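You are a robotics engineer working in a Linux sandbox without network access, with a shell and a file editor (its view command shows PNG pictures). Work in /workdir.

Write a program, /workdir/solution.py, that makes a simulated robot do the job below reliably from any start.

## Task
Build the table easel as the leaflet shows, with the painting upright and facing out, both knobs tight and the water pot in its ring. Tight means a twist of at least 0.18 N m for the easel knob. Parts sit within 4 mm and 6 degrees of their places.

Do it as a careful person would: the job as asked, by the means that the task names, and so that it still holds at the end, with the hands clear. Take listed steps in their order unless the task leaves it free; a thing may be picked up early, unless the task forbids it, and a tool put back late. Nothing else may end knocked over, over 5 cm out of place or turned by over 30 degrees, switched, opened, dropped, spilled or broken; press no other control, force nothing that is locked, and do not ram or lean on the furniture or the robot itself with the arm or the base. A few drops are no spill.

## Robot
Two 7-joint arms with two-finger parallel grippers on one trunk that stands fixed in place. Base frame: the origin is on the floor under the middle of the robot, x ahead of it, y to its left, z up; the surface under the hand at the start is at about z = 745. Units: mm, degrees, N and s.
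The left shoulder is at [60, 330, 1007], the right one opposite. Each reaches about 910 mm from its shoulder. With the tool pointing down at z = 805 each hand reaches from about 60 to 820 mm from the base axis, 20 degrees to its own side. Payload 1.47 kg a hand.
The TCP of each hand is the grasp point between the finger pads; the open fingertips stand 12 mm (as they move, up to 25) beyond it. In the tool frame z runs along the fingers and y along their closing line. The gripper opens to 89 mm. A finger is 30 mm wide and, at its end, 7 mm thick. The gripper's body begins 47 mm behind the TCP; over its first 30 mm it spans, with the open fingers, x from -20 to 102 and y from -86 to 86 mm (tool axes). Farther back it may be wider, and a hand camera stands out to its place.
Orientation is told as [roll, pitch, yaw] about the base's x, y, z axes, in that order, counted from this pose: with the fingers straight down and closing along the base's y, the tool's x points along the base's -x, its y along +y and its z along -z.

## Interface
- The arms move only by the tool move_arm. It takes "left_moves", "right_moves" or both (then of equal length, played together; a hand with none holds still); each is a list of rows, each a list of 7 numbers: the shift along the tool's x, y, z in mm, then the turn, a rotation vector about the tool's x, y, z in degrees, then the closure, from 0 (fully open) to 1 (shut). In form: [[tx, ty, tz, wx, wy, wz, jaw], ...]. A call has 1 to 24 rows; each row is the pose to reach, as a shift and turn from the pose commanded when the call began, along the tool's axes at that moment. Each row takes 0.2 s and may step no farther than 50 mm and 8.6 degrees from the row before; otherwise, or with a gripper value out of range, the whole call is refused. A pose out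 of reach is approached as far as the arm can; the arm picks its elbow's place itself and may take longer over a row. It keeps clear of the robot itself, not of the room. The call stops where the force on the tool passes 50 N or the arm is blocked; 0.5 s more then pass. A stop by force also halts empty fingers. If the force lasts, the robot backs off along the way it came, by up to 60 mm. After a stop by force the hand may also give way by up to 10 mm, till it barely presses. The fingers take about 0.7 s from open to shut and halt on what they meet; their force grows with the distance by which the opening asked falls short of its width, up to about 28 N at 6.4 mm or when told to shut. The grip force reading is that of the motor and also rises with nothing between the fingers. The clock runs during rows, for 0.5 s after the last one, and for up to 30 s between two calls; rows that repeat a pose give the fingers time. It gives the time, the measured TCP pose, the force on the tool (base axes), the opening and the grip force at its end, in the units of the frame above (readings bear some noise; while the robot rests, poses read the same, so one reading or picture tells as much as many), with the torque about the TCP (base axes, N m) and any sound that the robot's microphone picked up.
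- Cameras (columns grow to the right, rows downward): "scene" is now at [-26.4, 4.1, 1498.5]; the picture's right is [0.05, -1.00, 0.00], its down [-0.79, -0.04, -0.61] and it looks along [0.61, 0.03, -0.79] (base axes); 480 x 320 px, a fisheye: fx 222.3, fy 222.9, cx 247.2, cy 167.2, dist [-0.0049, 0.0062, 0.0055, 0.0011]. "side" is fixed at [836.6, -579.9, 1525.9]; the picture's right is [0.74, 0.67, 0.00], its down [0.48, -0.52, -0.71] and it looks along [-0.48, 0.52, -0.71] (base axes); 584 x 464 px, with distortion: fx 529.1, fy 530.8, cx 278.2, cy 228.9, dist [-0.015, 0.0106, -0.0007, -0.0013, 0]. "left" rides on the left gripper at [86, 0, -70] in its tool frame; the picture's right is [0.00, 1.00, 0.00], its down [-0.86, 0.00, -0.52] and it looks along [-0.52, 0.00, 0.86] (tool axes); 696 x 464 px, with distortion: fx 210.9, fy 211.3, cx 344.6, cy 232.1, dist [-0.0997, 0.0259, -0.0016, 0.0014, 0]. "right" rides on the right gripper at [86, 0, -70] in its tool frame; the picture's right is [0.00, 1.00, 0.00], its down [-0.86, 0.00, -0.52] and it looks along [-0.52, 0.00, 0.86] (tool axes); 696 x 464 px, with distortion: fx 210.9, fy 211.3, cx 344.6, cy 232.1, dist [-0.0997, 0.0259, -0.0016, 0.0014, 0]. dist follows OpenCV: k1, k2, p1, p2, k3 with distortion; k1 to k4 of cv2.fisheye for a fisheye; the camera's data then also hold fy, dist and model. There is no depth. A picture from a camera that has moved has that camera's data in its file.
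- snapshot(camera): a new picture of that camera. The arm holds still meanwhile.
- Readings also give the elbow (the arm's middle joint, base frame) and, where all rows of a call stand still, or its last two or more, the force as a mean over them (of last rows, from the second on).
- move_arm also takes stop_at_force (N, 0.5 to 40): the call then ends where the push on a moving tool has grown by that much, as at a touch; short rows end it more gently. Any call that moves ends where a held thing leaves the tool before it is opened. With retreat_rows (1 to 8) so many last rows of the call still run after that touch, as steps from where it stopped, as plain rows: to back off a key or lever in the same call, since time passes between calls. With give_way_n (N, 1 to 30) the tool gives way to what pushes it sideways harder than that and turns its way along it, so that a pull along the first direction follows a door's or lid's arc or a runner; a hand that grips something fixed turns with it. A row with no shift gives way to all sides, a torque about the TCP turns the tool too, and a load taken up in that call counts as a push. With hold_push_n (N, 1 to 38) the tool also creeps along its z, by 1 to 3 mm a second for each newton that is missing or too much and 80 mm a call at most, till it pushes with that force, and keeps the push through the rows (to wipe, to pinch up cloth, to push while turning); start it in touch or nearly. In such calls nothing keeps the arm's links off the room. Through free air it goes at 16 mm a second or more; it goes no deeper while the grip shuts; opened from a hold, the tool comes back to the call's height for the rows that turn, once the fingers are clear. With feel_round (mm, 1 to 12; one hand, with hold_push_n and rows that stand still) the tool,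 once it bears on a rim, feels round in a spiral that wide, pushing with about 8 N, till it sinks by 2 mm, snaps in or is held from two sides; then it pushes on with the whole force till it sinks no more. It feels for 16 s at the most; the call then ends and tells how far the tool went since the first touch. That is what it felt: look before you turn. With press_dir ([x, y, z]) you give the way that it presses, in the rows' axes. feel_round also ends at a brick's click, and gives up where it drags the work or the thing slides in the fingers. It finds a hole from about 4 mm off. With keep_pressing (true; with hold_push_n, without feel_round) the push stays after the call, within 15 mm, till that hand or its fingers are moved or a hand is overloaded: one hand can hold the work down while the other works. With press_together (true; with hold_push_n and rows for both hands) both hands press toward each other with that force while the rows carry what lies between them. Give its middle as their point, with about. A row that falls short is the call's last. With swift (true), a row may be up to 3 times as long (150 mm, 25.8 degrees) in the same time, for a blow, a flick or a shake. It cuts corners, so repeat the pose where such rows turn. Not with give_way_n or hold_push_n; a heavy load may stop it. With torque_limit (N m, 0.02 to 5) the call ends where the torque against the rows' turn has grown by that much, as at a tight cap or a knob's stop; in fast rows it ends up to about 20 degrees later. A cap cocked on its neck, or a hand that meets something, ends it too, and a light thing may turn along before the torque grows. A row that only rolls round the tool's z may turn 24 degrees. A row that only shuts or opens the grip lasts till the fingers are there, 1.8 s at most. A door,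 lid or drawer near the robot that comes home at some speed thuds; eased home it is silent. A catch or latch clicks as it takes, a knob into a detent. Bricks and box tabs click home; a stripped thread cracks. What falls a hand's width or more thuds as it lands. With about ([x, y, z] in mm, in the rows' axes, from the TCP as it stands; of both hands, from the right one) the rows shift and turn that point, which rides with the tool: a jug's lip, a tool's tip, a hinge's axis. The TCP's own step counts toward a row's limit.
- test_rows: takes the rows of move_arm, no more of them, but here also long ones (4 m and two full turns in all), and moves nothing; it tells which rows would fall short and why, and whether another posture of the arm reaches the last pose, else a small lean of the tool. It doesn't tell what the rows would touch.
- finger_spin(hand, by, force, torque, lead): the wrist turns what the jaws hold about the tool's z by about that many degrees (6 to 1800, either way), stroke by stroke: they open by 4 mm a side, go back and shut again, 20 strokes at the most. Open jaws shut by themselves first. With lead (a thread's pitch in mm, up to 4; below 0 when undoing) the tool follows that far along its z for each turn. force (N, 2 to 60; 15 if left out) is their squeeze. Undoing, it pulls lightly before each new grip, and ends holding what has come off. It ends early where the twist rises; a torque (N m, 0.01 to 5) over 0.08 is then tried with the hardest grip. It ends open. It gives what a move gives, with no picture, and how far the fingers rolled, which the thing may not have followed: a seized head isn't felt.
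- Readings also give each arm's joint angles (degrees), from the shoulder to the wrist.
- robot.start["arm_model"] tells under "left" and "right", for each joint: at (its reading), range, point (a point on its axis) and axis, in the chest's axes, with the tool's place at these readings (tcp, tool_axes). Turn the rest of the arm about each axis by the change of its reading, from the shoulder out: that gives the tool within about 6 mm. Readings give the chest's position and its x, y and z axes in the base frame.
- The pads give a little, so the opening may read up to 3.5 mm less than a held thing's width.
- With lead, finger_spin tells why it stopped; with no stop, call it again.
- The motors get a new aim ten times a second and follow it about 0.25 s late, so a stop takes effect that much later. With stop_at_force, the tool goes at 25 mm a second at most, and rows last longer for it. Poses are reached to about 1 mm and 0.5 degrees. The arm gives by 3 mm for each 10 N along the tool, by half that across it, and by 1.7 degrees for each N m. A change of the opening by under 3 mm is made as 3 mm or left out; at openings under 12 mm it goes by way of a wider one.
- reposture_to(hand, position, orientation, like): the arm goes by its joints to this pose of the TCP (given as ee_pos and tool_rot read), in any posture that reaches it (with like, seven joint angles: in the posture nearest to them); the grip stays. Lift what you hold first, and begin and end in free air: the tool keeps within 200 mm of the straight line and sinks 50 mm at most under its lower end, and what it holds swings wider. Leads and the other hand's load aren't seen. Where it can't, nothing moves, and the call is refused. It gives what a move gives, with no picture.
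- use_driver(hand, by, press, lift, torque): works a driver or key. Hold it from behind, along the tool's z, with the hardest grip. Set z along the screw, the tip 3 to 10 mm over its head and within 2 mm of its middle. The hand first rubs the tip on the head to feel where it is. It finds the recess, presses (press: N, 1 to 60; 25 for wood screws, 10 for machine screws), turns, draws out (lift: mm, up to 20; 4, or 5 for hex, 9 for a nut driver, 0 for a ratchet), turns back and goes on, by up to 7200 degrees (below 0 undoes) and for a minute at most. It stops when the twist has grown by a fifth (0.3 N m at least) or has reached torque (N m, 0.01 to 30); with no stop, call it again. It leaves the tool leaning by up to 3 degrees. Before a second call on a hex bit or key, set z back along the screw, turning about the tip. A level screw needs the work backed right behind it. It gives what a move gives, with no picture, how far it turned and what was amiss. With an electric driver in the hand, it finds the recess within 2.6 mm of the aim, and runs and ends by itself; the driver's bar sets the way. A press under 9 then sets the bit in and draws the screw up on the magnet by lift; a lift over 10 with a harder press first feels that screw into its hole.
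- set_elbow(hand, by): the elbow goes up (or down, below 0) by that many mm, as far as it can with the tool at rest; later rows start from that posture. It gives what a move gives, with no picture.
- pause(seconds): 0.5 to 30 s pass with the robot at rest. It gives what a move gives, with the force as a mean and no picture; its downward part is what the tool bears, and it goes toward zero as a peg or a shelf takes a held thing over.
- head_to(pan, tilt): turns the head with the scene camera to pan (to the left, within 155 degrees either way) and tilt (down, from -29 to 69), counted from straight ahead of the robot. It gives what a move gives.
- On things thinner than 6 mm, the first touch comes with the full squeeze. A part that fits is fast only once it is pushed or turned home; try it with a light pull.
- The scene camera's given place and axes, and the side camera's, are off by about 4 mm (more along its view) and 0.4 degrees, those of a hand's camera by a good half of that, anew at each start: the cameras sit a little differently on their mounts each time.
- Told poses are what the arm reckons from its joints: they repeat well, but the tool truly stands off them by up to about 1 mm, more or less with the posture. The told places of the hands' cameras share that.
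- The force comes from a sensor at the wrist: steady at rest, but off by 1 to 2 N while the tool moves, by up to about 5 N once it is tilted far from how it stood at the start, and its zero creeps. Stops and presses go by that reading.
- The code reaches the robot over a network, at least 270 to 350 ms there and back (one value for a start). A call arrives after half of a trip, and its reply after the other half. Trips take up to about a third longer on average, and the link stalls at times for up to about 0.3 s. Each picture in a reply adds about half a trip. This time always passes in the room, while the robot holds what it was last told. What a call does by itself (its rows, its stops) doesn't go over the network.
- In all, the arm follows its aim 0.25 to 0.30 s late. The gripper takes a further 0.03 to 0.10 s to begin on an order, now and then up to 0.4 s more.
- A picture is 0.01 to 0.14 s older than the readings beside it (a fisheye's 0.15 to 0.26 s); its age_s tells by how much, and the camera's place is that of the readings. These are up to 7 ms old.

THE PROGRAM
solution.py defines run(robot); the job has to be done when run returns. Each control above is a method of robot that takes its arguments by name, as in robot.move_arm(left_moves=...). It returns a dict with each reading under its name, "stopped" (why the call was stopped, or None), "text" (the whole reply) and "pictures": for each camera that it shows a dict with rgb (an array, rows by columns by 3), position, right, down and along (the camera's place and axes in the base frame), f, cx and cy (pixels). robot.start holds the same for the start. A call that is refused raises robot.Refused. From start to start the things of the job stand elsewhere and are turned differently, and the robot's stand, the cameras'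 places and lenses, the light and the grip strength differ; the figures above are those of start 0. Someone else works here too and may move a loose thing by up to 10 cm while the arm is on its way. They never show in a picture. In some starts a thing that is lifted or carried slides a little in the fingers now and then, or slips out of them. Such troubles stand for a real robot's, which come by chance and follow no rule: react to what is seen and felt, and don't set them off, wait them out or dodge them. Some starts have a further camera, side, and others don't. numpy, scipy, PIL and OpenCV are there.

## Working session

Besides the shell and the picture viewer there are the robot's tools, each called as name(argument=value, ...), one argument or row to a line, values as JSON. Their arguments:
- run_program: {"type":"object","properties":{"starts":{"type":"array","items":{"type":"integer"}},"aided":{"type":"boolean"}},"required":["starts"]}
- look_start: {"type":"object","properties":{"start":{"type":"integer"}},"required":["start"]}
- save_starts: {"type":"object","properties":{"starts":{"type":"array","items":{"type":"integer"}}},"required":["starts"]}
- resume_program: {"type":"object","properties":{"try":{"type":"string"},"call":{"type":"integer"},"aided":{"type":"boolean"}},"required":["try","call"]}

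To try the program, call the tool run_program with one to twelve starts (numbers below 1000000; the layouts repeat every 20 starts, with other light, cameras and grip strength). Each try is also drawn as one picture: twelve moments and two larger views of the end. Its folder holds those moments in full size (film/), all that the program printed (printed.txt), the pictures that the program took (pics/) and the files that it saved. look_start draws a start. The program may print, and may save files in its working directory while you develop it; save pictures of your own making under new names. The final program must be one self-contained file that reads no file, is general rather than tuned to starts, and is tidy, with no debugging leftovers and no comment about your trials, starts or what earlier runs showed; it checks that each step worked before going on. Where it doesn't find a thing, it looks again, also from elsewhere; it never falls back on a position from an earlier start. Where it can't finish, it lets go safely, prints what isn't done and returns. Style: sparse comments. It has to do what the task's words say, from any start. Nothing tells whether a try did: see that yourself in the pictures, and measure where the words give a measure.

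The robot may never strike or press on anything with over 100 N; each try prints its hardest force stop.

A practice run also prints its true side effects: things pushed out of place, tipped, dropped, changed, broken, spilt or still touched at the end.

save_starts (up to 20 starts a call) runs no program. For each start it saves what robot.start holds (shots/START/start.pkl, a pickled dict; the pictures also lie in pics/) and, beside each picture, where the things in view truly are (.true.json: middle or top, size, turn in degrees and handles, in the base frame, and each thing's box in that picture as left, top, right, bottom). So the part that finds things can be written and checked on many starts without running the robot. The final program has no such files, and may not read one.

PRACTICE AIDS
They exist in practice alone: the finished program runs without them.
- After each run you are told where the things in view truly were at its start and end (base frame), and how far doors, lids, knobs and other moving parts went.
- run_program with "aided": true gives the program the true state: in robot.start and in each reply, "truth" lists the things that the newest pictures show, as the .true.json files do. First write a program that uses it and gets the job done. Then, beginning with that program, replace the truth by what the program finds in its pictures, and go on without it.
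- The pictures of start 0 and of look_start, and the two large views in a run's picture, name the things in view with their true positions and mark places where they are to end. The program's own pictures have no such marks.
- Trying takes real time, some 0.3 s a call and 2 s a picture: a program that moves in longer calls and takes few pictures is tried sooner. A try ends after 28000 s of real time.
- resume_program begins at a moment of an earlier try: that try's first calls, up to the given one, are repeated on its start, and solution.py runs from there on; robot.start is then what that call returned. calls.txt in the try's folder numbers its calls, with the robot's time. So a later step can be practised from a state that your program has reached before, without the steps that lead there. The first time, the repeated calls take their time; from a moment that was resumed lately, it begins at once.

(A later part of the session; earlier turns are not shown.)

```bash
cd /workdir/dev/src; cat e_*.py f_*.py
```

```text
# ---------------------------------------------------------------- finding things on the table

SURE, LIKELY = 0.58, 0.14


def nearest_views(views, point, count):
    showing = [view for view in views if view.shows(point[None])[0]]
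    return sorted(showing, key=lambda view: length(view.eye - point))[:count]


def overlap(kind, pose, thing):
    return (gap_to(thing.kind.hull, apply(inverse(thing.pose) @ pose, kind.cells)) < 1).mean()


def outlines(things):
    return [(thing.kind, thing.pose) for thing in things]


def at_ends(points):
    """The foot and the stud are all that tells a lying upright from other long edges."""
    return np.abs(points[:, 2] - 105) > 104


def likeness(kind, pose, views, others=()):
    """How like the thing the views look there (0 to 1), and the weight of the evidence for just this pose."""
    share, shown = agreement(kind, pose, views, others)
    if kind is UPRIGHT and tilt_of(pose) > 30:
        share *= 0.5 + 0.5 * ramp(agreement(kind, pose, views, others, at_ends)[0], 0.2, 0.6)
    matches = np.concatenate([view.match(colour, apply(pose, points)) for view in views
                              for colour, points in kind.painted(apply(inverse(pose), view.eye))] + [[0.3]])
    return share * (0.3 + 0.7 * matches.mean()), shown * (share - 0.35) + 2 * (matches - 0.3).sum() * (
        not isinstance(kind.paint, int))


def best_fit(kind, poses, views, others, freedom=slack(5, 6)):
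    poses = [fit(kind, pose, views, freedom, (4, 2.5, 1.5), others) for pose in poses]
    rated = np.array([likeness(kind, pose, views, others) for pose in poses])
    best = rated[:, 1].argmax()
    return Thing(kind, poses[best], rated[best, 0])


def polish(thing, views, others):
    """Fits from the thing's pose and from a little beside it, till that leads nowhere else."""
    kind, nudges = thing.kind, [np.eye(4)]
    for axis, side in itertools.product(np.eye(3), SIDES):
        lever = length(np.cross(kind.points - kind.middle, axis)).max()
        nudges += [shift(*8 * side * axis), about(kind.middle, turn(axis, side * min(400 / lever, 28)))]
    sight = unit(thing.middle - np.mean([view.eye for view in views], axis=0))
    starts = [shift(*depth * sight) @ thing.pose for depth in (0, -20, -10, 10, 20)]
    vertical = np.eye(3)[np.abs(thing.pose[2, :3]).argmax()]
    reverse = about(kind.middle, turn(vertical, kind.period(thing.pose) / 2))
    thing = best_fit(kind, starts + [thing.pose @ reverse], views, others)
    for _ in range(4):
        starts = [thing.pose @ nudge for nudge in nudges]
        if kind is UPRIGHT and tilt_of(thing.pose) > 30:
            starts += [sweep(kind, [pose @ shift(z=z) for z in np.arange(first, first + 40, 0.5)], views, others, at_ends)
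                       for pose in (thing.pose, thing.pose @ reverse) for first in range(-100, 100, 40)]
        before, thing = thing, best_fit(kind, starts, views, others)
        if thing.merit < before.merit + 0.01:
            break
    return thing


def has_room(thing, others):
    return (thing.kind.lowest(thing.pose) > TABLE - 12
            and all(overlap(thing.kind, thing.pose, other) < 0.15 for other in others if isinstance(other.kind, Kind)))


def grades(values):
    return np.clip(15 * values + 0.5, 0, 15).astype(np.uint8)


class Chart:
    """Edges and colours of several views, laid over one another on level sheets above the table.

    A sheet has a layer for each colour, one for upright edges and one for each direction of level edges.
    """

    CELL, STEP, UPRIGHT, LEVEL, TURNS = 3.0, 4.0, 9, 10, 16

    def __init__(self, views, low, high, table):
        self.views, self.low, self.table, self.sheets = views, np.array(low, float), table, {}
        self.size = 4 * np.ceil((np.array(high) - low) / self.CELL / 4).astype(int)
        self.sights = [self.sight(view) for view in views]
        top = np.uint8(self.sheet(0)[GREY] + self.sheet(0)[PALE] > 8)
        top = cv2.morphologyEx(top, cv2.MORPH_OPEN, np.ones((7, 7)))
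        self.top = cv2.fillConvexPoly(top, cv2.convexHull(cv2.findNonZero(top)), 1) if top.any() else top + 1

    @staticmethod
    def sight(view):
        """A picture of brightness, of tint, and of where the hand and its load leave the sight free."""
        height, width = view.rgb.shape[:2]
        pixels = np.stack(np.meshgrid(np.arange(3.5, width, 8), np.arange(3.5, height, 8)), -1)
        free = view.shows(view.eye + 400 * view.rays(pixels)).reshape(pixels.shape[:2]).astype(np.float32)
        red, green, blue = cv2.split(cv2.GaussianBlur(view.tones.astype(np.float32), (0, 0), 0.6))
        return (1000 * cv2.merge([green, 1.7 * (red - blue), cv2.resize(free, (width, height))])).astype(np.int16)

    def sheet(self, height):
        level = round(height / self.STEP)
        if level not in self.sheets:
            self.sheets[level] = self.lay(self.table + level * self.STEP)
        return self.sheets[level]

    def lay(self, z):
        cells = self.low + self.CELL * (4 * np.moveaxis(np.indices(self.size // 4), 0, -1) + 1.5)
        points = np.dstack([cells, np.full(cells.shape[:2], z)])
        total, level, upright, colours = 0.3, 0, 0, 0
        for view, sight in zip(self.views, self.sights):
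            ray = points - view.eye
            grid, way, weight = (cv2.resize(np.float32(part), None, fx=4, fy=4)
                                 for part in (view.project(points), unit(ray[..., :2]), (400 / length(ray)) ** 3))
            *tones, free = cv2.split(cv2.remap(sight, grid, None, cv2.INTER_LINEAR))
            weight *= free > 990
            tensor = sum((cv2.Scharr(tone, cv2.CV_32F, 0, 1) + 1j * cv2.Scharr(tone, cv2.CV_32F, 1, 0)) ** 2
                         for tone in tones)
            edges = tensor * (-weight / (np.abs(tensor) + 2800 ** 2))
            total, level = total + weight, level + edges
            upright = upright + (edges * (way[..., 0] - 1j * way[..., 1]) ** 2).real
            colours = colours + weight[..., None] * cv2.remap(view.colours, grid, None, cv2.INTER_NEAREST)
        edges = [upright] + [(level * np.complex64(np.exp(-2j * np.pi * i / self.TURNS))).real
                             for i in range(self.TURNS)]
        edges = [grades(layer / total) for layer in edges]
        return ([grades(layer / (255 * total)) for layer in cv2.split(colours)]
                + [(layer + cv2.dilate(layer, None) + 1) // 2 for layer in edges])

    def marks(self, kind, rest):
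        """What the sheets should show of a thing lying so: groups of marks, each a point, a layer and a direction."""
        eye = apply(inverse(rest), [1, 2, 9000])
        points, tangents = kind.outline(eye)
        points, tangents = apply(rest, points), tangents @ rest[:3, :3].T
        below = (length(points[:, None, :2] - points[:, :2]) < 0.7 * kind.spacing) & (points[:, 2:] < points[:, 2] - 2)
        level = (np.abs(tangents[:, 2]) < 0.5) & ~below.any(1) & (points[:, 2] < 150)
        lengthwise = np.abs(tangents[:, 0]) > 0.7
        groups = [[(point, self.LEVEL, heading(tangent)) for point, tangent in zip(points[chosen], tangents[chosen])]
                  for chosen in (level & lengthwise, level & ~lengthwise)]
        upright = apply(rest, kind.points[np.abs(kind.tangents @ rest[2, :3]) > 0.99])
        groups.append([(point - EZ * (point[2] % 40), self.UPRIGHT, None) for point in upright if point[2] > 80])
        groups.append([(point - EZ * (point[2] > 40) * wrap(point[2], 40), colour, None)
                       for colour, spots in kind.painted(eye) for point in apply(rest, spots)])
        choose = np.random.default_rng(0).permutation
        return [[group[i] for i in choose(len(group))[:17]] for group in groups if group]

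    def gather(self, marks, yaw, lift):
        """For each cell, how well the marks are borne out if the thing lies there."""
        total = np.zeros(self.size, np.uint8)
        offsets = np.round(apply(turn(EZ, yaw), [mark[0] for mark in marks])[:, :2] / self.CELL).astype(int)
        windows = np.c_[np.maximum(-offsets, 0), np.maximum(offsets, 0), np.maximum(self.size - np.abs(offsets), 0)]
        for (point, layer, way), (a, b, c, d, h, w) in zip(marks, windows.tolist()):
            layer += 0 if way is None else round((way + yaw) / 180 * self.TURNS) % self.TURNS
            total[a:a + h, b:b + w] += self.sheet(point[2] + lift)[layer][c:c + h, d:d + w]
        return cv2.LUT(total, np.float32(np.log(np.arange(256) / (15 * len(marks)) + 0.1)))

    def guesses(self, kind, rests, lifts):
        """Scores and poses of the places that look most like the thing, the best first."""
        found = []
        for rest in rests:
            rest = shift(*-apply(rest, kind.middle)[:2], -kind.lowest(rest)) @ rest
            period = kind.period(rest)
            yaws = np.linspace(0, period, int(np.ceil(period * min(kind.radius, 150) / 340)), endpoint=False)
            groups, trials = self.marks(kind, rest), list(itertools.product(yaws, lifts))
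            best, which = np.full(self.size, -99, np.float32), np.zeros(self.size, np.int16)
            for index, trial in enumerate(trials):
                score = sum(self.gather(marks, *trial) for marks in groups)
                which[score > best] = index
                best = np.maximum(best, score)
            best = np.exp(best / len(groups)) * self.top
            for _ in range(14):
                i, j = np.unravel_index(best.argmax(), best.shape)
                yaw, lift = trials[which[i, j]]
                place = [*self.low + self.CELL * np.array([i, j]), self.table + lift]
                found.append((float(best[i, j]), flat(place, yaw) @ rest))
                best[max(i - 7, 0):i + 8, max(j - 7, 0):j + 8] = 0
        return sorted(found, key=lambda guess: -guess[0])

    def find(self, kind, count, known, fallen=False):
        """The things of this kind that the views show, besides the known ones. Fallen ones may lie any way."""
        rests = kind.rests if fallen or kind.radius < SMALL else kind.rests[:1]
        lifts = (0,) if kind is BOARD else (0, 8, 16, 28, 40) if fallen else (0, 8, 16)
        guesses = [pose for _, pose in self.guesses(kind, rests, lifts)
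                   if all(overlap(kind, pose, thing) < 0.15 + 0.2 * fallen for thing in known)]
        found = []
        for _ in range(count + 4 + 4 * fallen):
            if not guesses or sum(thing.merit > SURE for thing in found) >= count:
                break
            middle = apply(guesses[0], kind.middle)
            views = nearest_views(self.views, middle, 4)
            poses = [pose for pose in guesses if length(apply(pose, kind.middle) - middle) < 16]
            poses += [about(middle, turn(EZ, 180)) @ pose for pose in poses if kind.period(pose) == 360]
            thing = best_fit(kind, poses, views, outlines(known))
            if fallen and thing.merit > LIKELY:
                thing = polish(thing, views, outlines(known))
            thing.fallen = fallen
            found += [thing] * bool(has_room(thing, known))
            guesses = [guess for guess in guesses if length(apply(guess, kind.middle) - middle) >= 16
                       and (thing.merit < SURE or overlap(kind, guess, thing) < 0.15)]
        things = []
        for thing in sorted(found, key=lambda thing: -thing.merit):
            if thing.merit > LIKELY and has_room(thing, things):
                things.append(thing)
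        return things[:count]

    def bare_spots(self):
        """Places on the table's top, well in from its edge."""
        inner = cv2.erode(self.top, np.ones((45, 45)), borderValue=0)
        return [np.r_[self.low + self.CELL * 16 * cell, self.table] for cell in np.argwhere(inner[::16, ::16])]

    def cloth(self):
        """A cover for the large yellow patches, which are not of the kit."""
        patches = cv2.morphologyEx(np.uint8(self.sheet(32)[YELLOW] > 8), cv2.MORPH_OPEN, np.ones((15, 15)))
        places = self.low + self.CELL * (6 * np.argwhere(patches[3::6, 3::6]) + 3)
        cover = [square(x, y, 40, 0, 75) for x, y in places]
        return [Thing(Obstacle(cover), shift(z=self.table))] if cover else []


def find_leaflet(views):
    """The leaflet leans behind the kit: its foot is a long step from the table's grey up to white."""
    points = lattice([box(500, 980, -600, 600, TABLE, TABLE)], 3).reshape(160, 400, 3)
    steps, total = 0, 0.5
    for view in views:
        pixels = np.float32(view.project(points))
        tones, grey = np.log(np.maximum(view.sample(pixels), 5)), cv2.remap(view.colours[..., GREY], pixels, None, 1)
        shown = view.shows(points)
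        shown &= np.roll(shown, 5, 0) & np.roll(shown, -3, 0)
        rise = cv2.dilate((np.roll(tones, -1, 0) - np.roll(tones, 1, 0)).min(2), np.ones((3, 1)))
        steps, total = steps + shown * (ramp(rise, 0.02, 0.12) * np.roll(grey, 5, 0) / 255 - 0.2), total + shown
    found = []
    for yaw in np.arange(-40, 41, 1.5):
        end = np.round(70 * turn(EZ, yaw)[1::-1, 1]).astype(int)
        line = cv2.line(np.zeros((141, 141)), (70 - end).tolist(), (70 + end).tolist(), 1)
        score = cv2.filter2D(steps / total, -1, line / line.sum(), borderType=cv2.BORDER_CONSTANT)
        found.append((score.max(), yaw, score.argmax()))
    score, yaw, cell = max(found)
    return [Thing(LEAFLET, flat(points.reshape(-1, 3)[cell], yaw - 90) @ turn(EX, 62))] if score > 0.15 else []


# ---------------------------------------------------------------- the arms

OPEN, UPPER_ARM, FOREARM, WRIST_OFFSET, HAND_LENGTH = 88.8, 297.7, 351.2, 76.0, 247.0
SLIDING = slack([3, 0.3, 3], [0.3, 2, 0.3])
IDLE_HAND = Obstacle([box(-60, 120, -80, 80, -300, 25)])


class Mishap(Exception):
    """A step went wrong and may be tried again."""


class Defeat(Exception):
    """A step can't be done."""


def reach_of_tips(width):
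    return np.sqrt(55 ** 2 - (width / 2 - 8.9) ** 2) - 30


def hand_shape(width):
    """What the hand hides from its camera."""
    tip, half = reach_of_tips(width), width / 2
    return Obstacle([box(-16, 16, s * half, s * (half + 14), tip - 40, tip) for s in SIDES]
                    + [box(-14, 14, s * 0.85 * half, s * (half + 46), -70, tip - 38) for s in SIDES]
                    + [box(-20, 32, -54, 54, -150, -42)])


def hand_balls(width):
    """Balls (x, y, z, radius) that cover the gripper, its camera and the wrist."""
    tip, half = reach_of_tips(width), width / 2
    side = np.array([(x, half + 3.5, tip - 3.5, 3.5) for x in (-12, -4, 4, 12)]
                    + [(x, half + 6.5, tip - z, 7) for x in (-8.5, 0, 8.5) for z in (14, 24, 34)]
                    + [(0, half + 11, tip - 46, 15), (0, half + 26, tip - 61, 17), (5, 29, -70, 27), (0, 18, -110, 38)])
    return np.r_[side, side * [1, -1, 1, 1], [(5, 0, -70, 27), (-39, 0, -91, 24), (92, 0, -79, 26), (60, 0, -105, 22),
                                              (0, 0, -150, 45), (0, 0, -195, 55), (0, 0, -250, 58)]]


def load_balls(kind, hold):
    cells = apply(hold, lattice([kind.bounds], 16))
    return np.c_[cells, np.full(len(cells), 9.0)]


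class Arm:
    """aim is the commanded pose, load the thing in the fingers and hold its pose in the tool's axes."""

    def __init__(self, robot, hand):
        self.robot, self.hand, self.reply = robot, hand, robot.start
        model = robot.start["arm_model"][hand]
        self.shoulder = robot.start["chest position"] + np.array(model["point"][0]) @ robot.start["chest axes"]
        self.side, self.sense = np.sign(self.shoulder[1]), np.sign(np.dot(model["axis"][6], model["tool_axes"][2]))
        self.mount, self.aim, self.opening = [np.eye(4)], self.pose, OPEN
        self.aside = tool_pose([250, self.side * 530, TABLE + 315], 180)
        self.load = self.hold = self.sighting = None

    def read(self, name):
        return np.array(self.reply[f"{self.hand}_{name}"], float)

    @property
    def pose(self):
        roll, pitch, yaw = self.read("tool_rot")
        return flat(self.read("ee_pos"), yaw) @ turn(EY, pitch) @ turn(EX, roll) @ DOWN

    @property
    def roll(self):
        return self.sense * self.read("joint angles")[6]

    @property
    def wound_up(self):
        """Whether the elbow has swung so far that the first joint is near its end."""
        return abs(self.read("joint angles")[0]) > 140

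    def bearing(self, point):
        return heading(point - self.shoulder)

    def posture(self, poses):
        """With the elbow up: points on the forearm, the last joint's roll, and how near the arm is to its limits."""
        x, z = poses[:, :3, 0], poses[:, :3, 2]
        flange = poses[:, :3, 3] - HAND_LENGTH * z - self.shoulder
        forearm = unit(flange * [1, 1, 0])
        for _ in range(4):
            out = across(forearm, z)
            wrist = flange - WRIST_OFFSET * out
            span, line = length(wrist), unit(wrist)
            up = across(EZ, line)
            dip = np.arccos(np.clip((FOREARM ** 2 + span ** 2 - UPPER_ARM ** 2) / (2 * FOREARM * span), -1, 1))[:, None]
            forearm = np.cos(dip + 0.22) * line - np.sin(dip + 0.22) * up
        to_elbow = FOREARM * (np.sin(dip) * up - np.cos(dip) * line)
        links = self.shoulder + wrist[:, None] + np.linspace(0, 0.6, 4)[:, None] * to_elbow[:, None]
        roll = np.degrees(np.arctan2(dot(np.cross(out, x), z), dot(out, x)))
        limits = np.c_[ramp(span, 585, 644), ramp(span, 230, 100), ramp(dot(forearm, z), 0.85, 0.99),
                       ramp(dot(across(z, forearm), across(up, forearm)), -0.4, 0.3), ramp(np.abs(roll), 110, 160)]
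        return links, roll, limits

    def call(self, control, **arguments):
        try:
            self.reply = control(**arguments)
        except self.robot.Refused as refusal:
            raise Mishap(f"a move of the {self.hand} arm was refused") from refusal

    def raise_elbow(self):
        if abs(self.read("joint angles")[2]) > 20:
            with contextlib.suppress(Mishap):
                self.call(self.robot.set_elbow, hand=self.hand, by=300)

    def play(self, poses, **limits):
        """Runs through the poses, a row each. Tells whether it was stopped on the way."""
        for first in range(0, len(poses), 24):
            start, batch = self.aim, poses[first:first + 24]
            steps = [inverse(start) @ pose for pose in batch]
            rows = np.array([[*step[:3, 3], *turn_vector(step), 1 - self.opening / OPEN] for step in steps])
            self.call(self.robot.move_arm, **{self.hand + "_moves": rows.tolist()}, **limits)
            self.aim, stopped = batch[-1], self.reply["stopped"]
            if stopped and "row's line" in stopped:
                way = (self.aim - start)[:3, 3]
                self.aim = blend(start, self.aim, (self.pose - start)[:3, 3] @ way / (way @ way + 1e-6))
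            if distance(self.aim, self.pose) > 6 or angle_between(self.aim, self.pose) > 4:
                self.aim, stopped = self.pose, True
            elif stopped and "row's line" not in stopped:
                self.aim = self.pose
            if self.load and self.read("width") < 3:
                lost, self.load = self.load, None
                lost.pose = self.pose @ self.hold
                lost.pose, lost.fallen = raised(lost.pose, TABLE + 8 - lost.kind.lowest(lost.pose)), True
                raise Mishap(f"the {lost.kind.name} slipped out of the fingers")
            if stopped:
                return True
        return False

    def go(self, *goals, step=40.0, **limits):
        poses = [self.aim]
        for goal in goals:
            start = poses[-1]
            count = int(max(distance(start, goal) / step, angle_between(start, goal) / 8)) + 1
            poses += [blend(start, goal, (i + 1) / count) for i in range(count)]
        return self.play(poses[1:], **limits)

    def put(self, *goals, **limits):
        """Takes the load through these poses."""
        return self.go(*[goal @ inverse(self.hold) for goal in goals], **limits)

    def feel(self, goal, force=2.5, step=2.0):
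        """Takes the load toward the goal till it touches. Tells how far above the goal it ends."""
        self.put(goal, step=step, stop_at_force=force)
        return (self.pose @ self.hold - goal)[2, 3]

    def spin(self, by, step, sink=0.0, **limits):
        """Sinks along the tool's z, then rolls round it."""
        start = self.aim @ shift(z=sink)
        return self.play([start @ turn(EZ, angle) for angle in np.linspace(0, by, int(abs(by) / step) + 2)], **limits)

    def grip(self, opening):
        if opening and self.load:
            self.load.pose, self.load = self.pose @ self.hold, None
        self.opening = min(opening, OPEN)
        self.play([self.aim])

    def let_go(self, opening, *retreat):
        self.grip(opening)
        self.go(*retreat, step=20)

    def take(self, thing, hold, others):
        """Notes where and how clearly the thing shows in the fingers before it is lifted."""
        view = self.look()
        others = others + [view.blockers.pop()[:2]]
        pose = fit(thing.kind, self.pose @ hold, [view], SLIDING, (5, 3, 1.5), others)
        self.load, self.hold, thing.fallen, thing.failed_grasps = thing, hold, False, []
        self.sighting = inverse(view.pose) @ pose, agreement(thing.kind, pose, [view], others)[0]

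    def look(self, reply=None):
        view = View((reply or self.robot.snapshot(camera=self.hand))["pictures"][self.hand], self.mount)
        hand = hand_shape(self.read("width")), self.pose
        if self.load:
            self.follow_load(view, [hand])
            view.blockers.append((self.load.kind, self.load.pose, 2.5))
        view.blockers.append((*hand, 2.5))
        return view

    def follow_load(self, view, hand):
        """If the load no longer shows where it did when it was taken, finds how it has slid in the fingers."""
        kind, before, clearness = self.load.kind, view.pose @ self.sighting[0], self.sighting[1]

        def share(pose):
            return agreement(kind, pose, [view], hand)[0]

        near, far = (0.82, (0, 6, 12), (0,), 1, 0.8), (0.5, range(0, 60, 7), (0, -6, 6, -12, 12, -20, 20), 2, 0.6)
        for doubt, drops, pivots, freedom, enough in (near, far):
            if share(before) < doubt * clearness:
                starts = [about(self.pose[:3, 3], turn(self.pose[:3, 1], pivot)) @ raised(before, -drop)
                          for drop in drops for pivot in pivots]
                starts = [fit(kind, start, [view], 1.7 * SLIDING, (12, 7), hand) for start in starts]
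                slid = best_fit(kind, [before] + starts, [view], hand, freedom * SLIDING).pose
                if share(slid) > max(enough * clearness, share(before) + 0.1):
                    self.hold = self.hold @ inverse(before) @ slid
                    self.sighting = inverse(view.pose) @ slid, clearness
                    break
        self.load.pose = self.pose @ self.hold
```

```bash
cd /workdir/dev/src; cat g_*.py h_*.py
```

```text
# ---------------------------------------------------------------- the table and the ways across it

KIT = {BASE: 1, UPRIGHT: 2, PAINTING: 1, LEDGE: 1, CLAMP: 1, RAIL: 1, POT: 1, RISER: 2, KNOB: 2}
LEAST_MERIT = {PAINTING: 0.16, POT: 0.22, UPRIGHT: 0.33, BASE: 0.35, RAIL: 0.38}
AREA, OVERHEAD, STUD_TIP = ((150, -620), (860, 580)), TABLE + 300, 243.5
STATIONS = {"left": ((390, 330), (520, 370), (580, 60), (320, 110)),
            "right": ((300, -340), (600, -350), (540, -130), (360, -70))}
UNSEEN = Obstacle([box(190, 1100, -900, 900, 0, 265)])


class Bench:
    """What is known of the things on the table: parts of the kit, boards, and fixtures to keep clear of."""

    def __init__(self, robot):
        self.arms = [Arm(robot, hand) for hand in HANDS]
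        self.first_views = [arm.look(robot.start) for arm in self.arms]
        self.parts, self.boards, self.fixtures = [], [], [Thing(UNSEEN, shift(z=TABLE))]
        self.spots, self.refuted = [], []
        self.station_shifts = itertools.cycle((0, 45, -45))

    def loose(self, kind):
        return [part for part in self.parts if part.kind is kind and part.seat is None]

    def built_in(self, *kinds):
        return [part for part in self.parts if part.seat is not None and part.kind in (kinds or KIT)]

    def standing(self, *besides):
        return [part for part in self.parts if part not in besides and all(part is not arm.load for arm in self.arms)]

    @property
    def base(self):
        if not self.loose(BASE):
            raise Mishap("the base is not to be seen")
        return self.loose(BASE)[0]

    def move_base(self, pose):
        self.base.pose = pose
        for part in self.built_in():
            part.pose = pose @ part.seat

    def gaps(self, arm, poses, balls, ignored=None):
        """For each pose, how far each ball of the hand and forearm is from anything else; and the balls' radii."""
        links = arm.posture(poses)[0]
        centres = np.concatenate([balls[:, :3] @ poses[:, :3, :3].mT + poses[:, None, :3, 3], links], 1).reshape(-1, 3)
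        sizes = np.r_[balls[:, 3], np.full(links.shape[1], 55.0)]
        radii = np.tile(sizes, len(poses))
        gaps = np.minimum(centres[:, 2] - radii - TABLE - 18 * (radii > 20), 50)
        others = [Thing(IDLE_HAND, other.aside) for other in self.arms if other is not arm]
        for thing in self.standing(ignored) + self.boards + self.fixtures + others:
            local = apply(inverse(thing.pose), centres)
            near = gap_to(thing.kind.bounds[None], local) - radii < gaps
            gaps[near] = np.minimum(gaps[near], gap_to(thing.kind.hull, local[near]) - radii[near])
        return gaps.reshape(len(poses), -1), sizes

    def awkwardness(self, arm, poses, balls, ignored=None):
        """For each pose, 0 where it is easy, a few where it is tight, and over 100 where it can't be taken."""
        listed = np.reshape(poses, (-1, 4, 4))
        limits, (gaps, radii) = arm.posture(listed)[2], self.gaps(arm, listed, balls, ignored)
        tight = ramp(gaps, 2 + 0.8 * radii, -2).max(1)
        cost = (2 * (limits ** 2).sum(1) + 5 * tight ** 2 + 8 * ramp(gaps.min(1), 1, -2)
                + 100 * (np.maximum(limits.max(1), tight) >= 1))
        return cost.reshape(np.shape(poses)[:-2])

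    @staticmethod
    def cover(arm):
        if arm.load:
            return np.r_[hand_balls(arm.read("width")), load_balls(arm.load.kind, arm.hold)]
        return hand_balls(arm.opening)

    @staticmethod
    def routes(arm, goal):
        """Ways to the goal, plain ones ahead of winding ones. The hand turns the way that its last joint allows."""
        start, end = (np.r_[pose[:3, 3], lean_and_yaw(pose)] for pose in (arm.aim, goal))
        spin = arm.roll - arm.posture(goal[None])[1][0] + arm.bearing(end[:3]) - arm.bearing(start[:3])
        end[6] = start[6] + spin + wrap(end[6] - start[6] - spin)
        straight, low = np.array([start, start, (start + end) / 2, end, end]), max(start[2], end[2])
        heights = [low] + [z for z in TABLE + np.arange(120, 420, 35) if z > low + 10]
        plain = [straight]
        for z, detour in itertools.product(heights, np.r_[np.zeros((1, 3)), circle(90, 0, 6), circle(190, 0, 6)]):
            plain.append(straight.copy())
            plain[-1][1:4, 2] = z
            plain[-1][2, :3] += detour
        chance, winding = np.random.default_rng(0), np.tile(straight, (300, 1, 1))
        winding[:, 1:4, :2] += chance.normal(0, [[45], [130], [45]], (300, 3, 2))
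        winding[:, 1:4, 2] += chance.uniform(0, 200, (300, 3))
        winding[:, 1:4, 3:6] *= chance.uniform(-0.5, 1, (300, 3, 1))
        for corners in sorted(plain, key=lambda way: length(np.diff(way[:, :3], axis=0)).sum()) + list(winding):
            steps = []
            for a, b in zip(corners, corners[1:]):
                count = int(np.ceil(max(length((b - a)[:3]) / 35, length((b - a)[3:]) / 6.5) - 0.01))
                steps += list(np.linspace(a, b, count + 1)[1:])
            yield np.array([placed(turn(step[3:6]) @ turn(EZ, step[6]) @ DOWN, step[:3]) for step in steps[:-1] + [end]])

    def route(self, arm, goal):
        balls, best, best_margin = self.cover(arm), None, -99
        ends = np.array([arm.aim, goal])
        at_ends = self.gaps(arm, ends, balls)[0].min(1)
        for poses in self.routes(arm, goal):
            if arm.posture(poses)[2][:, :2].max() < 1:
                gaps = self.gaps(arm, poses, balls)[0].min(1)
                wanted = (at_ends - 2 + 0.15 * length(poses[:, None, :3, 3] - ends[:, :3, 3])).min(1)
                margin = (gaps - np.minimum(wanted, 18)).min()
                if margin >= 0:
                    return poses
                if margin > best_margin and (gaps > np.minimum(wanted, 4)).all():
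                    best, best_margin = poses, margin
        if best is None:
            raise Mishap(f"there is no free way for the {arm.hand} hand")
        return best

    def drive(self, arm, goal):
        for last in (False, True):
            stopped = arm.play(self.route(arm, goal))
            if stopped and (length(arm.read("wrist_force")) > 9 or "force" in (arm.reply["stopped"] or "")):
                arm.go(raised(arm.aim, 40), step=5, stop_at_force=8)
                arm.look()
                raise Mishap(f"the {arm.hand} hand met something on its way")
            if not stopped:
                break
            if last:
                raise Mishap(f"the {arm.hand} hand is held up on its way")
        astray = distance(arm.aim, arm.pose) > 1.5 or angle_between(arm.aim, arm.pose) > 0.8
        arm.aim = blend(arm.aim, arm.pose, 1 if astray else 0.25)

    def park(self, arm):
        if distance(arm.aim, arm.aside) > 10:
            self.drive(arm, arm.aside)
            arm.raise_elbow()

    def travel(self, arm, goal):
        self.park(self.arms[arm is self.arms[0]])
        for _ in range(2):
            if arm.wound_up:
                self.park(arm)
            self.drive(arm, goal)
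            if not arm.wound_up:
                break

    def look_from(self, arm, poses, count):
        """Views from the first of the poses that can be taken, if need be from higher up."""
        choices = np.array([[raised(pose, height) for height in (0, 30, 70, 120, 170)] for pose in poses])
        costs = self.awkwardness(arm, choices, self.cover(arm)) + 0.4 * np.arange(5)
        views = []
        for i in np.argsort(np.maximum(costs.min(1), 2), kind="stable")[:count]:
            if costs[i].min() < 100:
                self.travel(arm, choices[i, costs[i].argmin()])
                views.append(arm.look())
        return views or [arm.look()]

    def overview(self):
        """Views of the whole table, each time from other places."""
        views, offset = [], next(self.station_shifts)
        for arm in self.arms:
            stations = [tool_pose([x - offset, y + arm.side * offset, OVERHEAD], 180) for x, y in STATIONS[arm.hand]]
            views += self.look_from(arm, stations, len(stations))
        return views

    def take_stock(self, chart, kinds, fallen=False):
        """Finds what is missing of these kinds. What a close look has refuted counts for less."""
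        for kind in kinds:
            self.parts = [part for part in self.parts if part.merit or part not in self.loose(kind)]
            missing = KIT[kind] - sum(part.kind is kind for part in self.parts)
            refuted = [thing for thing in self.refuted if thing.kind is kind]
            found = chart.find(kind, missing + len(refuted), self.parts, fallen)
            self.parts += sorted(found, key=lambda thing: -thing.merit * (1.5 + has_room(thing, refuted)))[:missing]

    def survey(self):
        for arm in self.arms:
            self.park(arm)
        views = self.overview()
        self.parts = []
        self.take_stock(Chart(views, *AREA, TABLE), (BASE, UPRIGHT, PAINTING))
        self.fixtures = find_leaflet(self.first_views + views)
        for arm in reversed(self.arms):
            self.calibrate(arm)
        chart = Chart(views, *AREA, TABLE)
        self.boards = [Thing(BOARD, flat([*board.middle[:2], TABLE], yaw_of(board.pose)))
                       for board in chart.find(BOARD, 2, [])]
        self.parts = [self.base]
        self.take_stock(chart, (UPRIGHT, PAINTING))
        self.parts += [Thing(SLOT, painting.pose) for painting in self.loose(PAINTING)]
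        for a, b in itertools.combinations([upright.middle for upright in self.loose(UPRIGHT)], 2):
            self.parts.append(Thing(HOLDER, flat([*(a + b)[:2] / 2, TABLE + 8], heading(a - b))))
        self.take_stock(chart, list(KIT)[3:])
        self.fixtures += chart.cloth()
        self.spots = [spot for spot in chart.bare_spots()
                      if all(gap_to(BOARD.hull, apply(inverse(board.pose), [spot])) > 45 for board in self.boards)]
        self.spots += [apply(board.pose, [x, y, 8]) for board in self.boards for x in range(-80, 81, 40) for y in (-62, 62)]
        return True

    def calibrate(self, arm):
        """Finds how the camera sits on its mount, from views of the base all round."""
        base, stations = self.base, []
        for roll, pitch in ((0, -12), (120, 0), (55, 18), (-55, 18), (-120, 0)):
            yaw = arm.bearing(base.middle) + 180 + roll
            stations.append(tool_pose(base.middle, yaw, pitch) @ shift(0, 0, -150))
        views = self.look_from(arm, stations, len(stations))
        marks = lattice([BASE.bounds], 80)

        def misses(change, seen):
            found = [apply(view.told @ twist(change[:6]) @ pose, marks) for view, pose in zip(views, seen)]
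            return np.r_[np.ravel(found - apply(base.pose @ twist(change[6:]), marks)) / 0.5, change[:6] / slack(2.5, 0.3)]

        for _ in range(2):
            seen = [inverse(view.pose) @ fit(BASE, base.pose, [view]) for view in views]
            change = least_squares(misses, np.zeros(12), loss="soft_l1", x_scale="jac", args=(seen,)).x
            arm.mount[0], pose = twist(change[:6]), base.pose @ twist(change[6:])
            base.pose = flat(pose[:3, 3], yaw_of(pose))

    def locate(self, arm, thing, yaw):
        """Looks closely for the thing round about its last place. Gives the views."""
        kind, middle = thing.kind, thing.middle
        above = tool_pose(middle + 165 * EZ, yaw)
        offsets = (0, 50), (-30, -50), (60, 0), (-70, 0), (50, 90), (50, -90), (-70, 90), (-70, -90)
        views = self.look_from(arm, [above @ shift(*offset) for offset in offsets], 2)
        known = self.standing(thing) if kind is not BASE else self.standing(thing, *self.built_in())
        best, least, reach = polish(thing, views, outlines(known)), LEAST_MERIT.get(kind, 0.44), 150 + kind.radius
        best.merit *= has_room(best, [other for other in known if other.kind is kind])
        for fallen, enough in ((False, 1 if kind.fold == ROUND else SURE), (True, least + 0.05 + 0.2 * thing.fallen)):
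            if best.merit < enough:
                chart = Chart(views, middle[:2] - reach, middle[:2] + reach, TABLE)
                chart.top[:] = 1
                found = [polish(other, views, outlines(known)) for other in chart.find(kind, 1, known, fallen)]
                best = max([best] + [other for other in found if has_room(other, known)], key=lambda other: other.merit)
        thing.merit = best.merit * (best.merit > least)
        if not thing.merit:
            self.refuted.append(Thing(kind, thing.pose))
            raise Mishap(f"the {kind.name} is no longer where it was")
        thing.settle(best.pose)
        return views

    def check_base(self, arm, views):
        """Brings the base's pose up to date. Tells whether it still stood where it was."""
        base, others = self.base, outlines(self.standing(self.base))
        pose = fit(BASE, base.pose, views, slack([5, 5, 0.2], [0.05, 0.05, 3]), others=others)
        share, shown = agreement(BASE, pose, views, others)
        stayed = share > 0.3 or shown < 20
        if not stayed:
            self.locate(arm, base, lean_and_yaw(arm.aim)[3])
        self.move_base(pose if share > 0.3 else base.pose)
        return stayed

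    def check_studs(self, views):
        """The uprights have play in their sockets: finds how they lean."""
        for upright in self.built_in(UPRIGHT):
            foot, others = upright.seat[:3, 3], outlines(self.standing(upright))
            offsets = sorted(lattice([square(0, 0, 13, 0, 0)], 0.52), key=length)
            if agreement(STUD, upright.pose, views, others)[1] < 20:
                continue
            pose = sweep(STUD, [self.base.pose @ shift(*foot + offset) for offset in offsets], views, others)
            pose = fit(STUD, pose, views, slack([1, 1, 0.3], [0.01, 0.01, 2]), (1.5, 1.5), others)
            tip = apply(inverse(self.base.pose) @ pose, [0, 0, 237.5])
            upright.seat = placed(aligning(EZ, unit(tip - foot)), foot)
        self.move_base(self.base.pose)


# ---------------------------------------------------------------- picking up and setting down

Grasp = collections.namedtuple("Grasp", "pose width opening cost")


def grasps(width, places, pitches, margins=(20, 11)):
    """Grasps across a part's y. A place is x, y and the height down to which the fingers reach."""
    found = []
    for (i, (x, y, z)), pitch, yaw, (j, margin) in itertools.product(enumerate(places), pitches, (0, 180),
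                                                                     enumerate(margins)):
        height = z + 15 * (np.cos(np.radians(pitch)) + abs(np.sin(np.radians(pitch))))
        pose = tool_pose([x, y, height], yaw, pitch) @ shift(z=15 - reach_of_tips(width))
        found.append(Grasp(pose, width, width + margin, 1.2 * i + 0.8 * j + abs(pitch) / 25))
    return found


def rolling_grasps(kind, quarters):
    width = np.ptp(kind.bounds[:, 1])
    return [Grasp(tool_pose(kind.middle, 0, 90 * quarters + pitch) @ shift(z=5 - reach_of_tips(width)),
                  width, width + margin, abs(pitch) / 25 + (margin < 20))
            for pitch in (0, -15, 15) for margin in (20, 11)]


def side_grasps(width, heights):
    """Grasps for a post that lies on the table."""
    return [Grasp(tool_pose([0, 0, z], 0, pitch) @ turn(EZ, yaw) @ shift(z=beyond - reach_of_tips(width)),
                  width, width + 20, 4.0)
            for z in heights for pitch, beyond in ((50, -5), (65, -1), (80, 3)) for yaw in (0, 180)]


def lying(kind, face):
    return shift(*-apply(FACES[face], kind.middle)[:2], -kind.lowest(FACES[face])) @ FACES[face]


def best_face(kind, tool, width):
    """Of the faces on which a hand can set the thing down, the one that leaves the least to do; and how much that is."""
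    balls, choices = hand_balls(width), []
    for face, rolls in enumerate((1, 0, 9, 0, 0, 0) if kind is UPRIGHT else (0, 1, 2, 1, 2, 2)):
        pose = lying(kind, face) @ tool
        too_low = (apply(pose, balls[:, :3])[:, 2] < balls[:, 3] + np.where(balls[:, 3] > 20, 22, -4)).any()
        choices.append((20 * too_low + (1 if kind.radius < SMALL else rolls) + (1 + pose[2, 2]) / 4, face))
    return min(choices)


@functools.cache
def spare_grasps(kind, face):
    """Grasps all over a thing that lies on that face, to shift it or to turn it over."""
    found, cells = [], lattice(kind.hull, 2)
    for yaw in range(0, 360, 90):
        frame = turn(EZ, yaw) @ lying(kind, face)
        points = apply(frame, cells)
        low, high = points.min(0) - 1, points.max(0) + 1
        places = lattice([box(low[0], high[0], 0, 0, 0, high[2])], 27) if high[1] - low[1] < 60 else []
        for place, pitch in itertools.product(places, range(-75, 76, 15)):
            beyond = min(7, (place[2] - 1.5 - 15 * abs(np.sin(np.radians(pitch)))) / np.cos(np.radians(pitch)))
            tips = tool_pose(place, 0, pitch) @ shift(z=beyond)
            x, y, z = apply(inverse(tips), points).T
            held = y[(np.abs(x) < 14) & (np.abs(z + 17) < 15)]
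            if beyond < -3 or not len(held) or np.ptp(held) < 7:
                continue
            width = np.ptp(held) + 2
            tool = inverse(frame) @ tips @ shift(0, (held.min() + held.max()) / 2, -reach_of_tips(width))
            balls = hand_balls(width + 20)
            if (gap_to(kind.hull, apply(tool, balls[:, :3])) > balls[:, 3] + 3).all():
                cost = 8 * best_face(kind, tool, width)[0] + length(place - (low + high) / 2) / 25 + abs(pitch) / 40
                found += [Grasp(tool, width, width + margin, cost + extra) for margin, extra in ((20, 0), (10, 1))]
    return sorted(found, key=lambda grasp: grasp.cost)


FACES = [turn(EY, -90 * quarters) for quarters in range(4)] + [turn(EX, 90), turn(EX, -90)]
PITCHES = (0, -12, 12, -25, 25)
GRASPS = {UPRIGHT: grasps(15, [(0, 0, 180)], PITCHES, (26,)) + side_grasps(15, (150, 110, 185)),
          RISER: grasps(32, [(0, 0, 5), (0, 0, 12), (9, 0, 5)], PITCHES),
          LEDGE: grasps(56, [(0, -10, 4), (0, -10, 10)], PITCHES),
          PAINTING: grasps(13, [(0, 0, 86)], PITCHES, (26,)),
          CLAMP: grasps(26, [(0, 0, 20)], PITCHES),
          RAIL: grasps(24, [(0, 0, -3), (0, 0, 2)], PITCHES),
          KNOB: grasps(28, [(0, 0, 6), (0, 0, 11)], (0,)),
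          POT: grasps(34, [(0, 0, 18)], (0, -15, 15, -25, 25, 35))}


class Handler(Bench):
    def pick_costs(self, arm, thing, grasp):
        """How awkward the grasp is for each of the thing's like turns."""
        tools = [thing.pose @ alike @ grasp.pose for alike in thing.kind.alike]
        ways = [[tool @ shift(z=-back) for back in (0, 12, 30, 65)] + [raised(tool, 45)] for tool in tools]
        lean = np.array([1 + tool[2, 2] for tool in tools])
        failures = np.array([sum(angle_between(tool, other) < 20 for other in thing.failed_grasps) for tool in tools])
        return self.awkwardness(arm, ways, hand_balls(grasp.opening), thing).max(1) + 4 * lean + 2 * failures

    def place_costs(self, arm, thing, grasp, step):
        """For each of the thing's like turns, how awkward the step is, and how far above its seat the hand ends."""
        way = np.array([self.base.pose @ shift(*offset) @ step.seat for offset in step.way])
        tools = way @ np.array(thing.kind.alike)[:, None] @ grasp.pose
        costs = np.maximum.accumulate(self.awkwardness(arm, tools, hand_balls(grasp.width + 12), thing), axis=1)
        costs = costs + np.where(step.way[:, 2] > step.slide, 1000, 0.025 * step.way[:, 2])
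        return costs.min(1), step.way[costs.argmin(1), 2]

    def choose(self, thing, choices, step=None):
        """The easiest way to take the thing: its cost, the arm, the grasp and the thing's like turn."""
        best = np.inf, self.arms[0], GRASPS[thing.kind][0], np.eye(4)
        for grasp, arm in itertools.product(sorted(choices, key=lambda grasp: grasp.cost), self.arms):
            if grasp.cost < best[0]:
                costs = self.pick_costs(arm, thing, grasp) + grasp.cost + ramp(arm.side * thing.middle[1], 0, -200)
                if step and costs.min() < min(best[0], 100):
                    costs = costs + self.place_costs(arm, thing, grasp, step)[0].min()
                if costs.min() < best[0]:
                    best = costs.min(), arm, grasp, thing.kind.alike[costs.argmin()]
        return best

    def plan(self, thing, step):
        """How to take the thing, and whether that lets the step follow at once."""
        thing.pose = max(thing.pose @ thing.kind.alike, key=lambda pose: pose[2, 0])
        kind, face = thing.kind, int(np.argmax([turned[2, :3] @ thing.pose[2, :3] for turned in FACES]))
        direct = self.choose(thing, GRASPS[kind] if face == 0 or kind is UPRIGHT else [], step)
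        if direct[0] < 100 and len(thing.failed_grasps) < 2:
            return *direct, True
        rolling = rolling_grasps(kind, face) if face and kind.radius < SMALL else []
        spare = self.choose(thing, rolling + spare_grasps(kind, face))
        return (*direct, True) if direct[0] < 100 <= spare[0] else (*spare, False)

    def inspect(self, thing, step):
        """Looks closely at the thing with the hand that is likely to take it."""
        for _ in range(2):
            middle, (_, arm, grasp, alike, _) = thing.middle, self.plan(thing, step)
            views = self.locate(arm, thing, lean_and_yaw(thing.pose @ alike @ grasp.pose)[3])
            if length(thing.middle - middle) < 50:
                break
        return views

    def fetch(self, thing, step, views):
        """Picks the thing up for the step, or lays it where it can be picked up for it."""
        kind, others = thing.kind, outlines(self.standing(thing))
        cost, arm, grasp, alike, ready = self.plan(thing, step)
        if cost >= 100:
            raise Mishap(f"no hand can get at the {kind.name}")
        thing.pose, arm.opening = thing.pose @ alike, grasp.opening
        self.travel(arm, thing.pose @ grasp.pose @ shift(z=-65))
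        views = views + [arm.look()]
        thing.settle(fit(kind, thing.pose, views, slack(3, 3), (4, 2.5, 1.5), others))
        if likeness(kind, thing.pose, views[-1:], others)[0] < 0.4 * thing.merit:
            raise Mishap(f"the {kind.name} has moved")
        tool = thing.pose @ grasp.pose
        arm.go(tool @ shift(z=-55))
        arm.go(tool, step=5, stop_at_force=5)
        if distance(arm.pose, tool) < 4:
            arm.grip(0)
        if abs(arm.read("width") + 0.5 - grasp.width) > 3.5:
            arm.let_go(grasp.opening, arm.aim @ shift(z=-65))
            thing.failed_grasps.append(tool)
            raise Mishap(f"the fingers missed the {kind.name}")
        arm.take(thing, inverse(grasp.pose @ shift(*(inverse(tool) @ arm.pose)[:3, 3] * [1, 0, 1])), others)
        self.lift(arm)
        if not ready:
            self.lay_ready(arm)

    def lift(self, arm):
        """Lifts the load clear of what is round it. If it slides instead, it is put back."""
        kind, start, hold, width = arm.load.kind, arm.aim, arm.hold, arm.read("width")
        lifts = np.array([raised(start, height + 0.4 * kind.radius) for height in range(35, 200, 20)])
        arm.go(lifts[np.argmax(self.gaps(arm, lifts, self.cover(arm))[0].min(1) > 0)], step=12)
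        arm.look()
        if abs(arm.read("width") - width) > 3 or distance(hold, arm.hold) > 20:
            arm.go(start, step=3, stop_at_force=2.5)
            arm.load.fallen = True
            arm.let_go(width + 20, arm.aim @ shift(z=-50))
            raise Mishap(f"the {kind.name} slid in the fingers")

    def free_spot(self, arm, face, sweep):
        """A frame with room for the load on that face and for the hand in these poses; if it can be, for the next grasp."""
        rest, cover, hand = lying(arm.load.kind, face), self.cover(arm), hand_balls(min(arm.read("width") + 30, OPEN))
        tool, regrasp = rest @ inverse(arm.hold), raised(rest @ spare_grasps(arm.load.kind, face)[0].pose, 6)
        best, least = None, 100
        for spot in self.spots:
            far = length(spot[:2] - [430, 0]) / 250 + length((spot - arm.load.middle)[:2]) / 400
            if far < least:
                frames = np.array([[flat(spot, yaw)] for yaw in range(0, 360, 30)])
                costs = (self.awkwardness(arm, frames @ [raised(tool, 12), raised(tool, 50)], cover).max(1) + far
                         + self.awkwardness(arm, frames @ [raised(pose, 6) for pose in (tool, *sweep)], hand).max(1)
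                         + np.min([self.awkwardness(any_arm, frames[:, 0] @ regrasp, hand) for any_arm in self.arms],
                                  axis=0, initial=6))
                if costs.min() < least:
                    best, least = frames[costs.argmin(), 0], costs.min()
        if best is None:
            raise Mishap(f"there is no room to lay the {arm.load.kind.name} down")
        return best

    def lay_ready(self, arm):
        """Lays the load on a free spot. A small thing that lies wrong is there rolled upright between the fingertips."""
        thing, kind, width = arm.load, arm.load.kind, arm.read("width")
        face = best_face(kind, inverse(arm.hold), width)[1]
        rolls = face if kind.radius < SMALL and face < 3 and arm.hold[1, 1] > 0.9 else 0

        def arc(start, end, height):
            return [tool_pose(height * EZ, 0, pitch) @ shift(z=3 - reach_of_tips(width))
                    for pitch in np.linspace(start, end, int(abs(end - start) / 7.5) + 2)]

        def height(face):
            return apply(lying(kind, face), kind.middle)[2]

        clear = max(16, height(0) + 1, height(1) + 1)
        spot = self.free_spot(arm, face, arc(-32, 58, clear)[::3] if rolls else ())
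        rest = spot @ lying(kind, face)
        self.travel(arm, raised(rest, 30) @ inverse(arm.hold))
        arm.look()
        arm.put(raised(rest, 12))
        arm.feel(raised(rest, -12))
        pitch = -np.degrees(np.arcsin(arm.aim[:3, 2] @ spot[:3, 0]))
        for left in range(rolls, 0, -1):
            arm.grip(width + 7)
            arm.go(*spot @ (arc(pitch, -32, clear + 1) + arc(-32, -32, height(left))))
            arm.grip(0)
            arm.go(*spot @ (arc(-32, 58, clear + 10) + arc(58, 58, clear)))
            pitch = 58
        arm.let_go(width + 14, raised(arm.aim @ shift(z=-40), 20))
        thing.pose = spot @ lying(kind, face - rolls)
```

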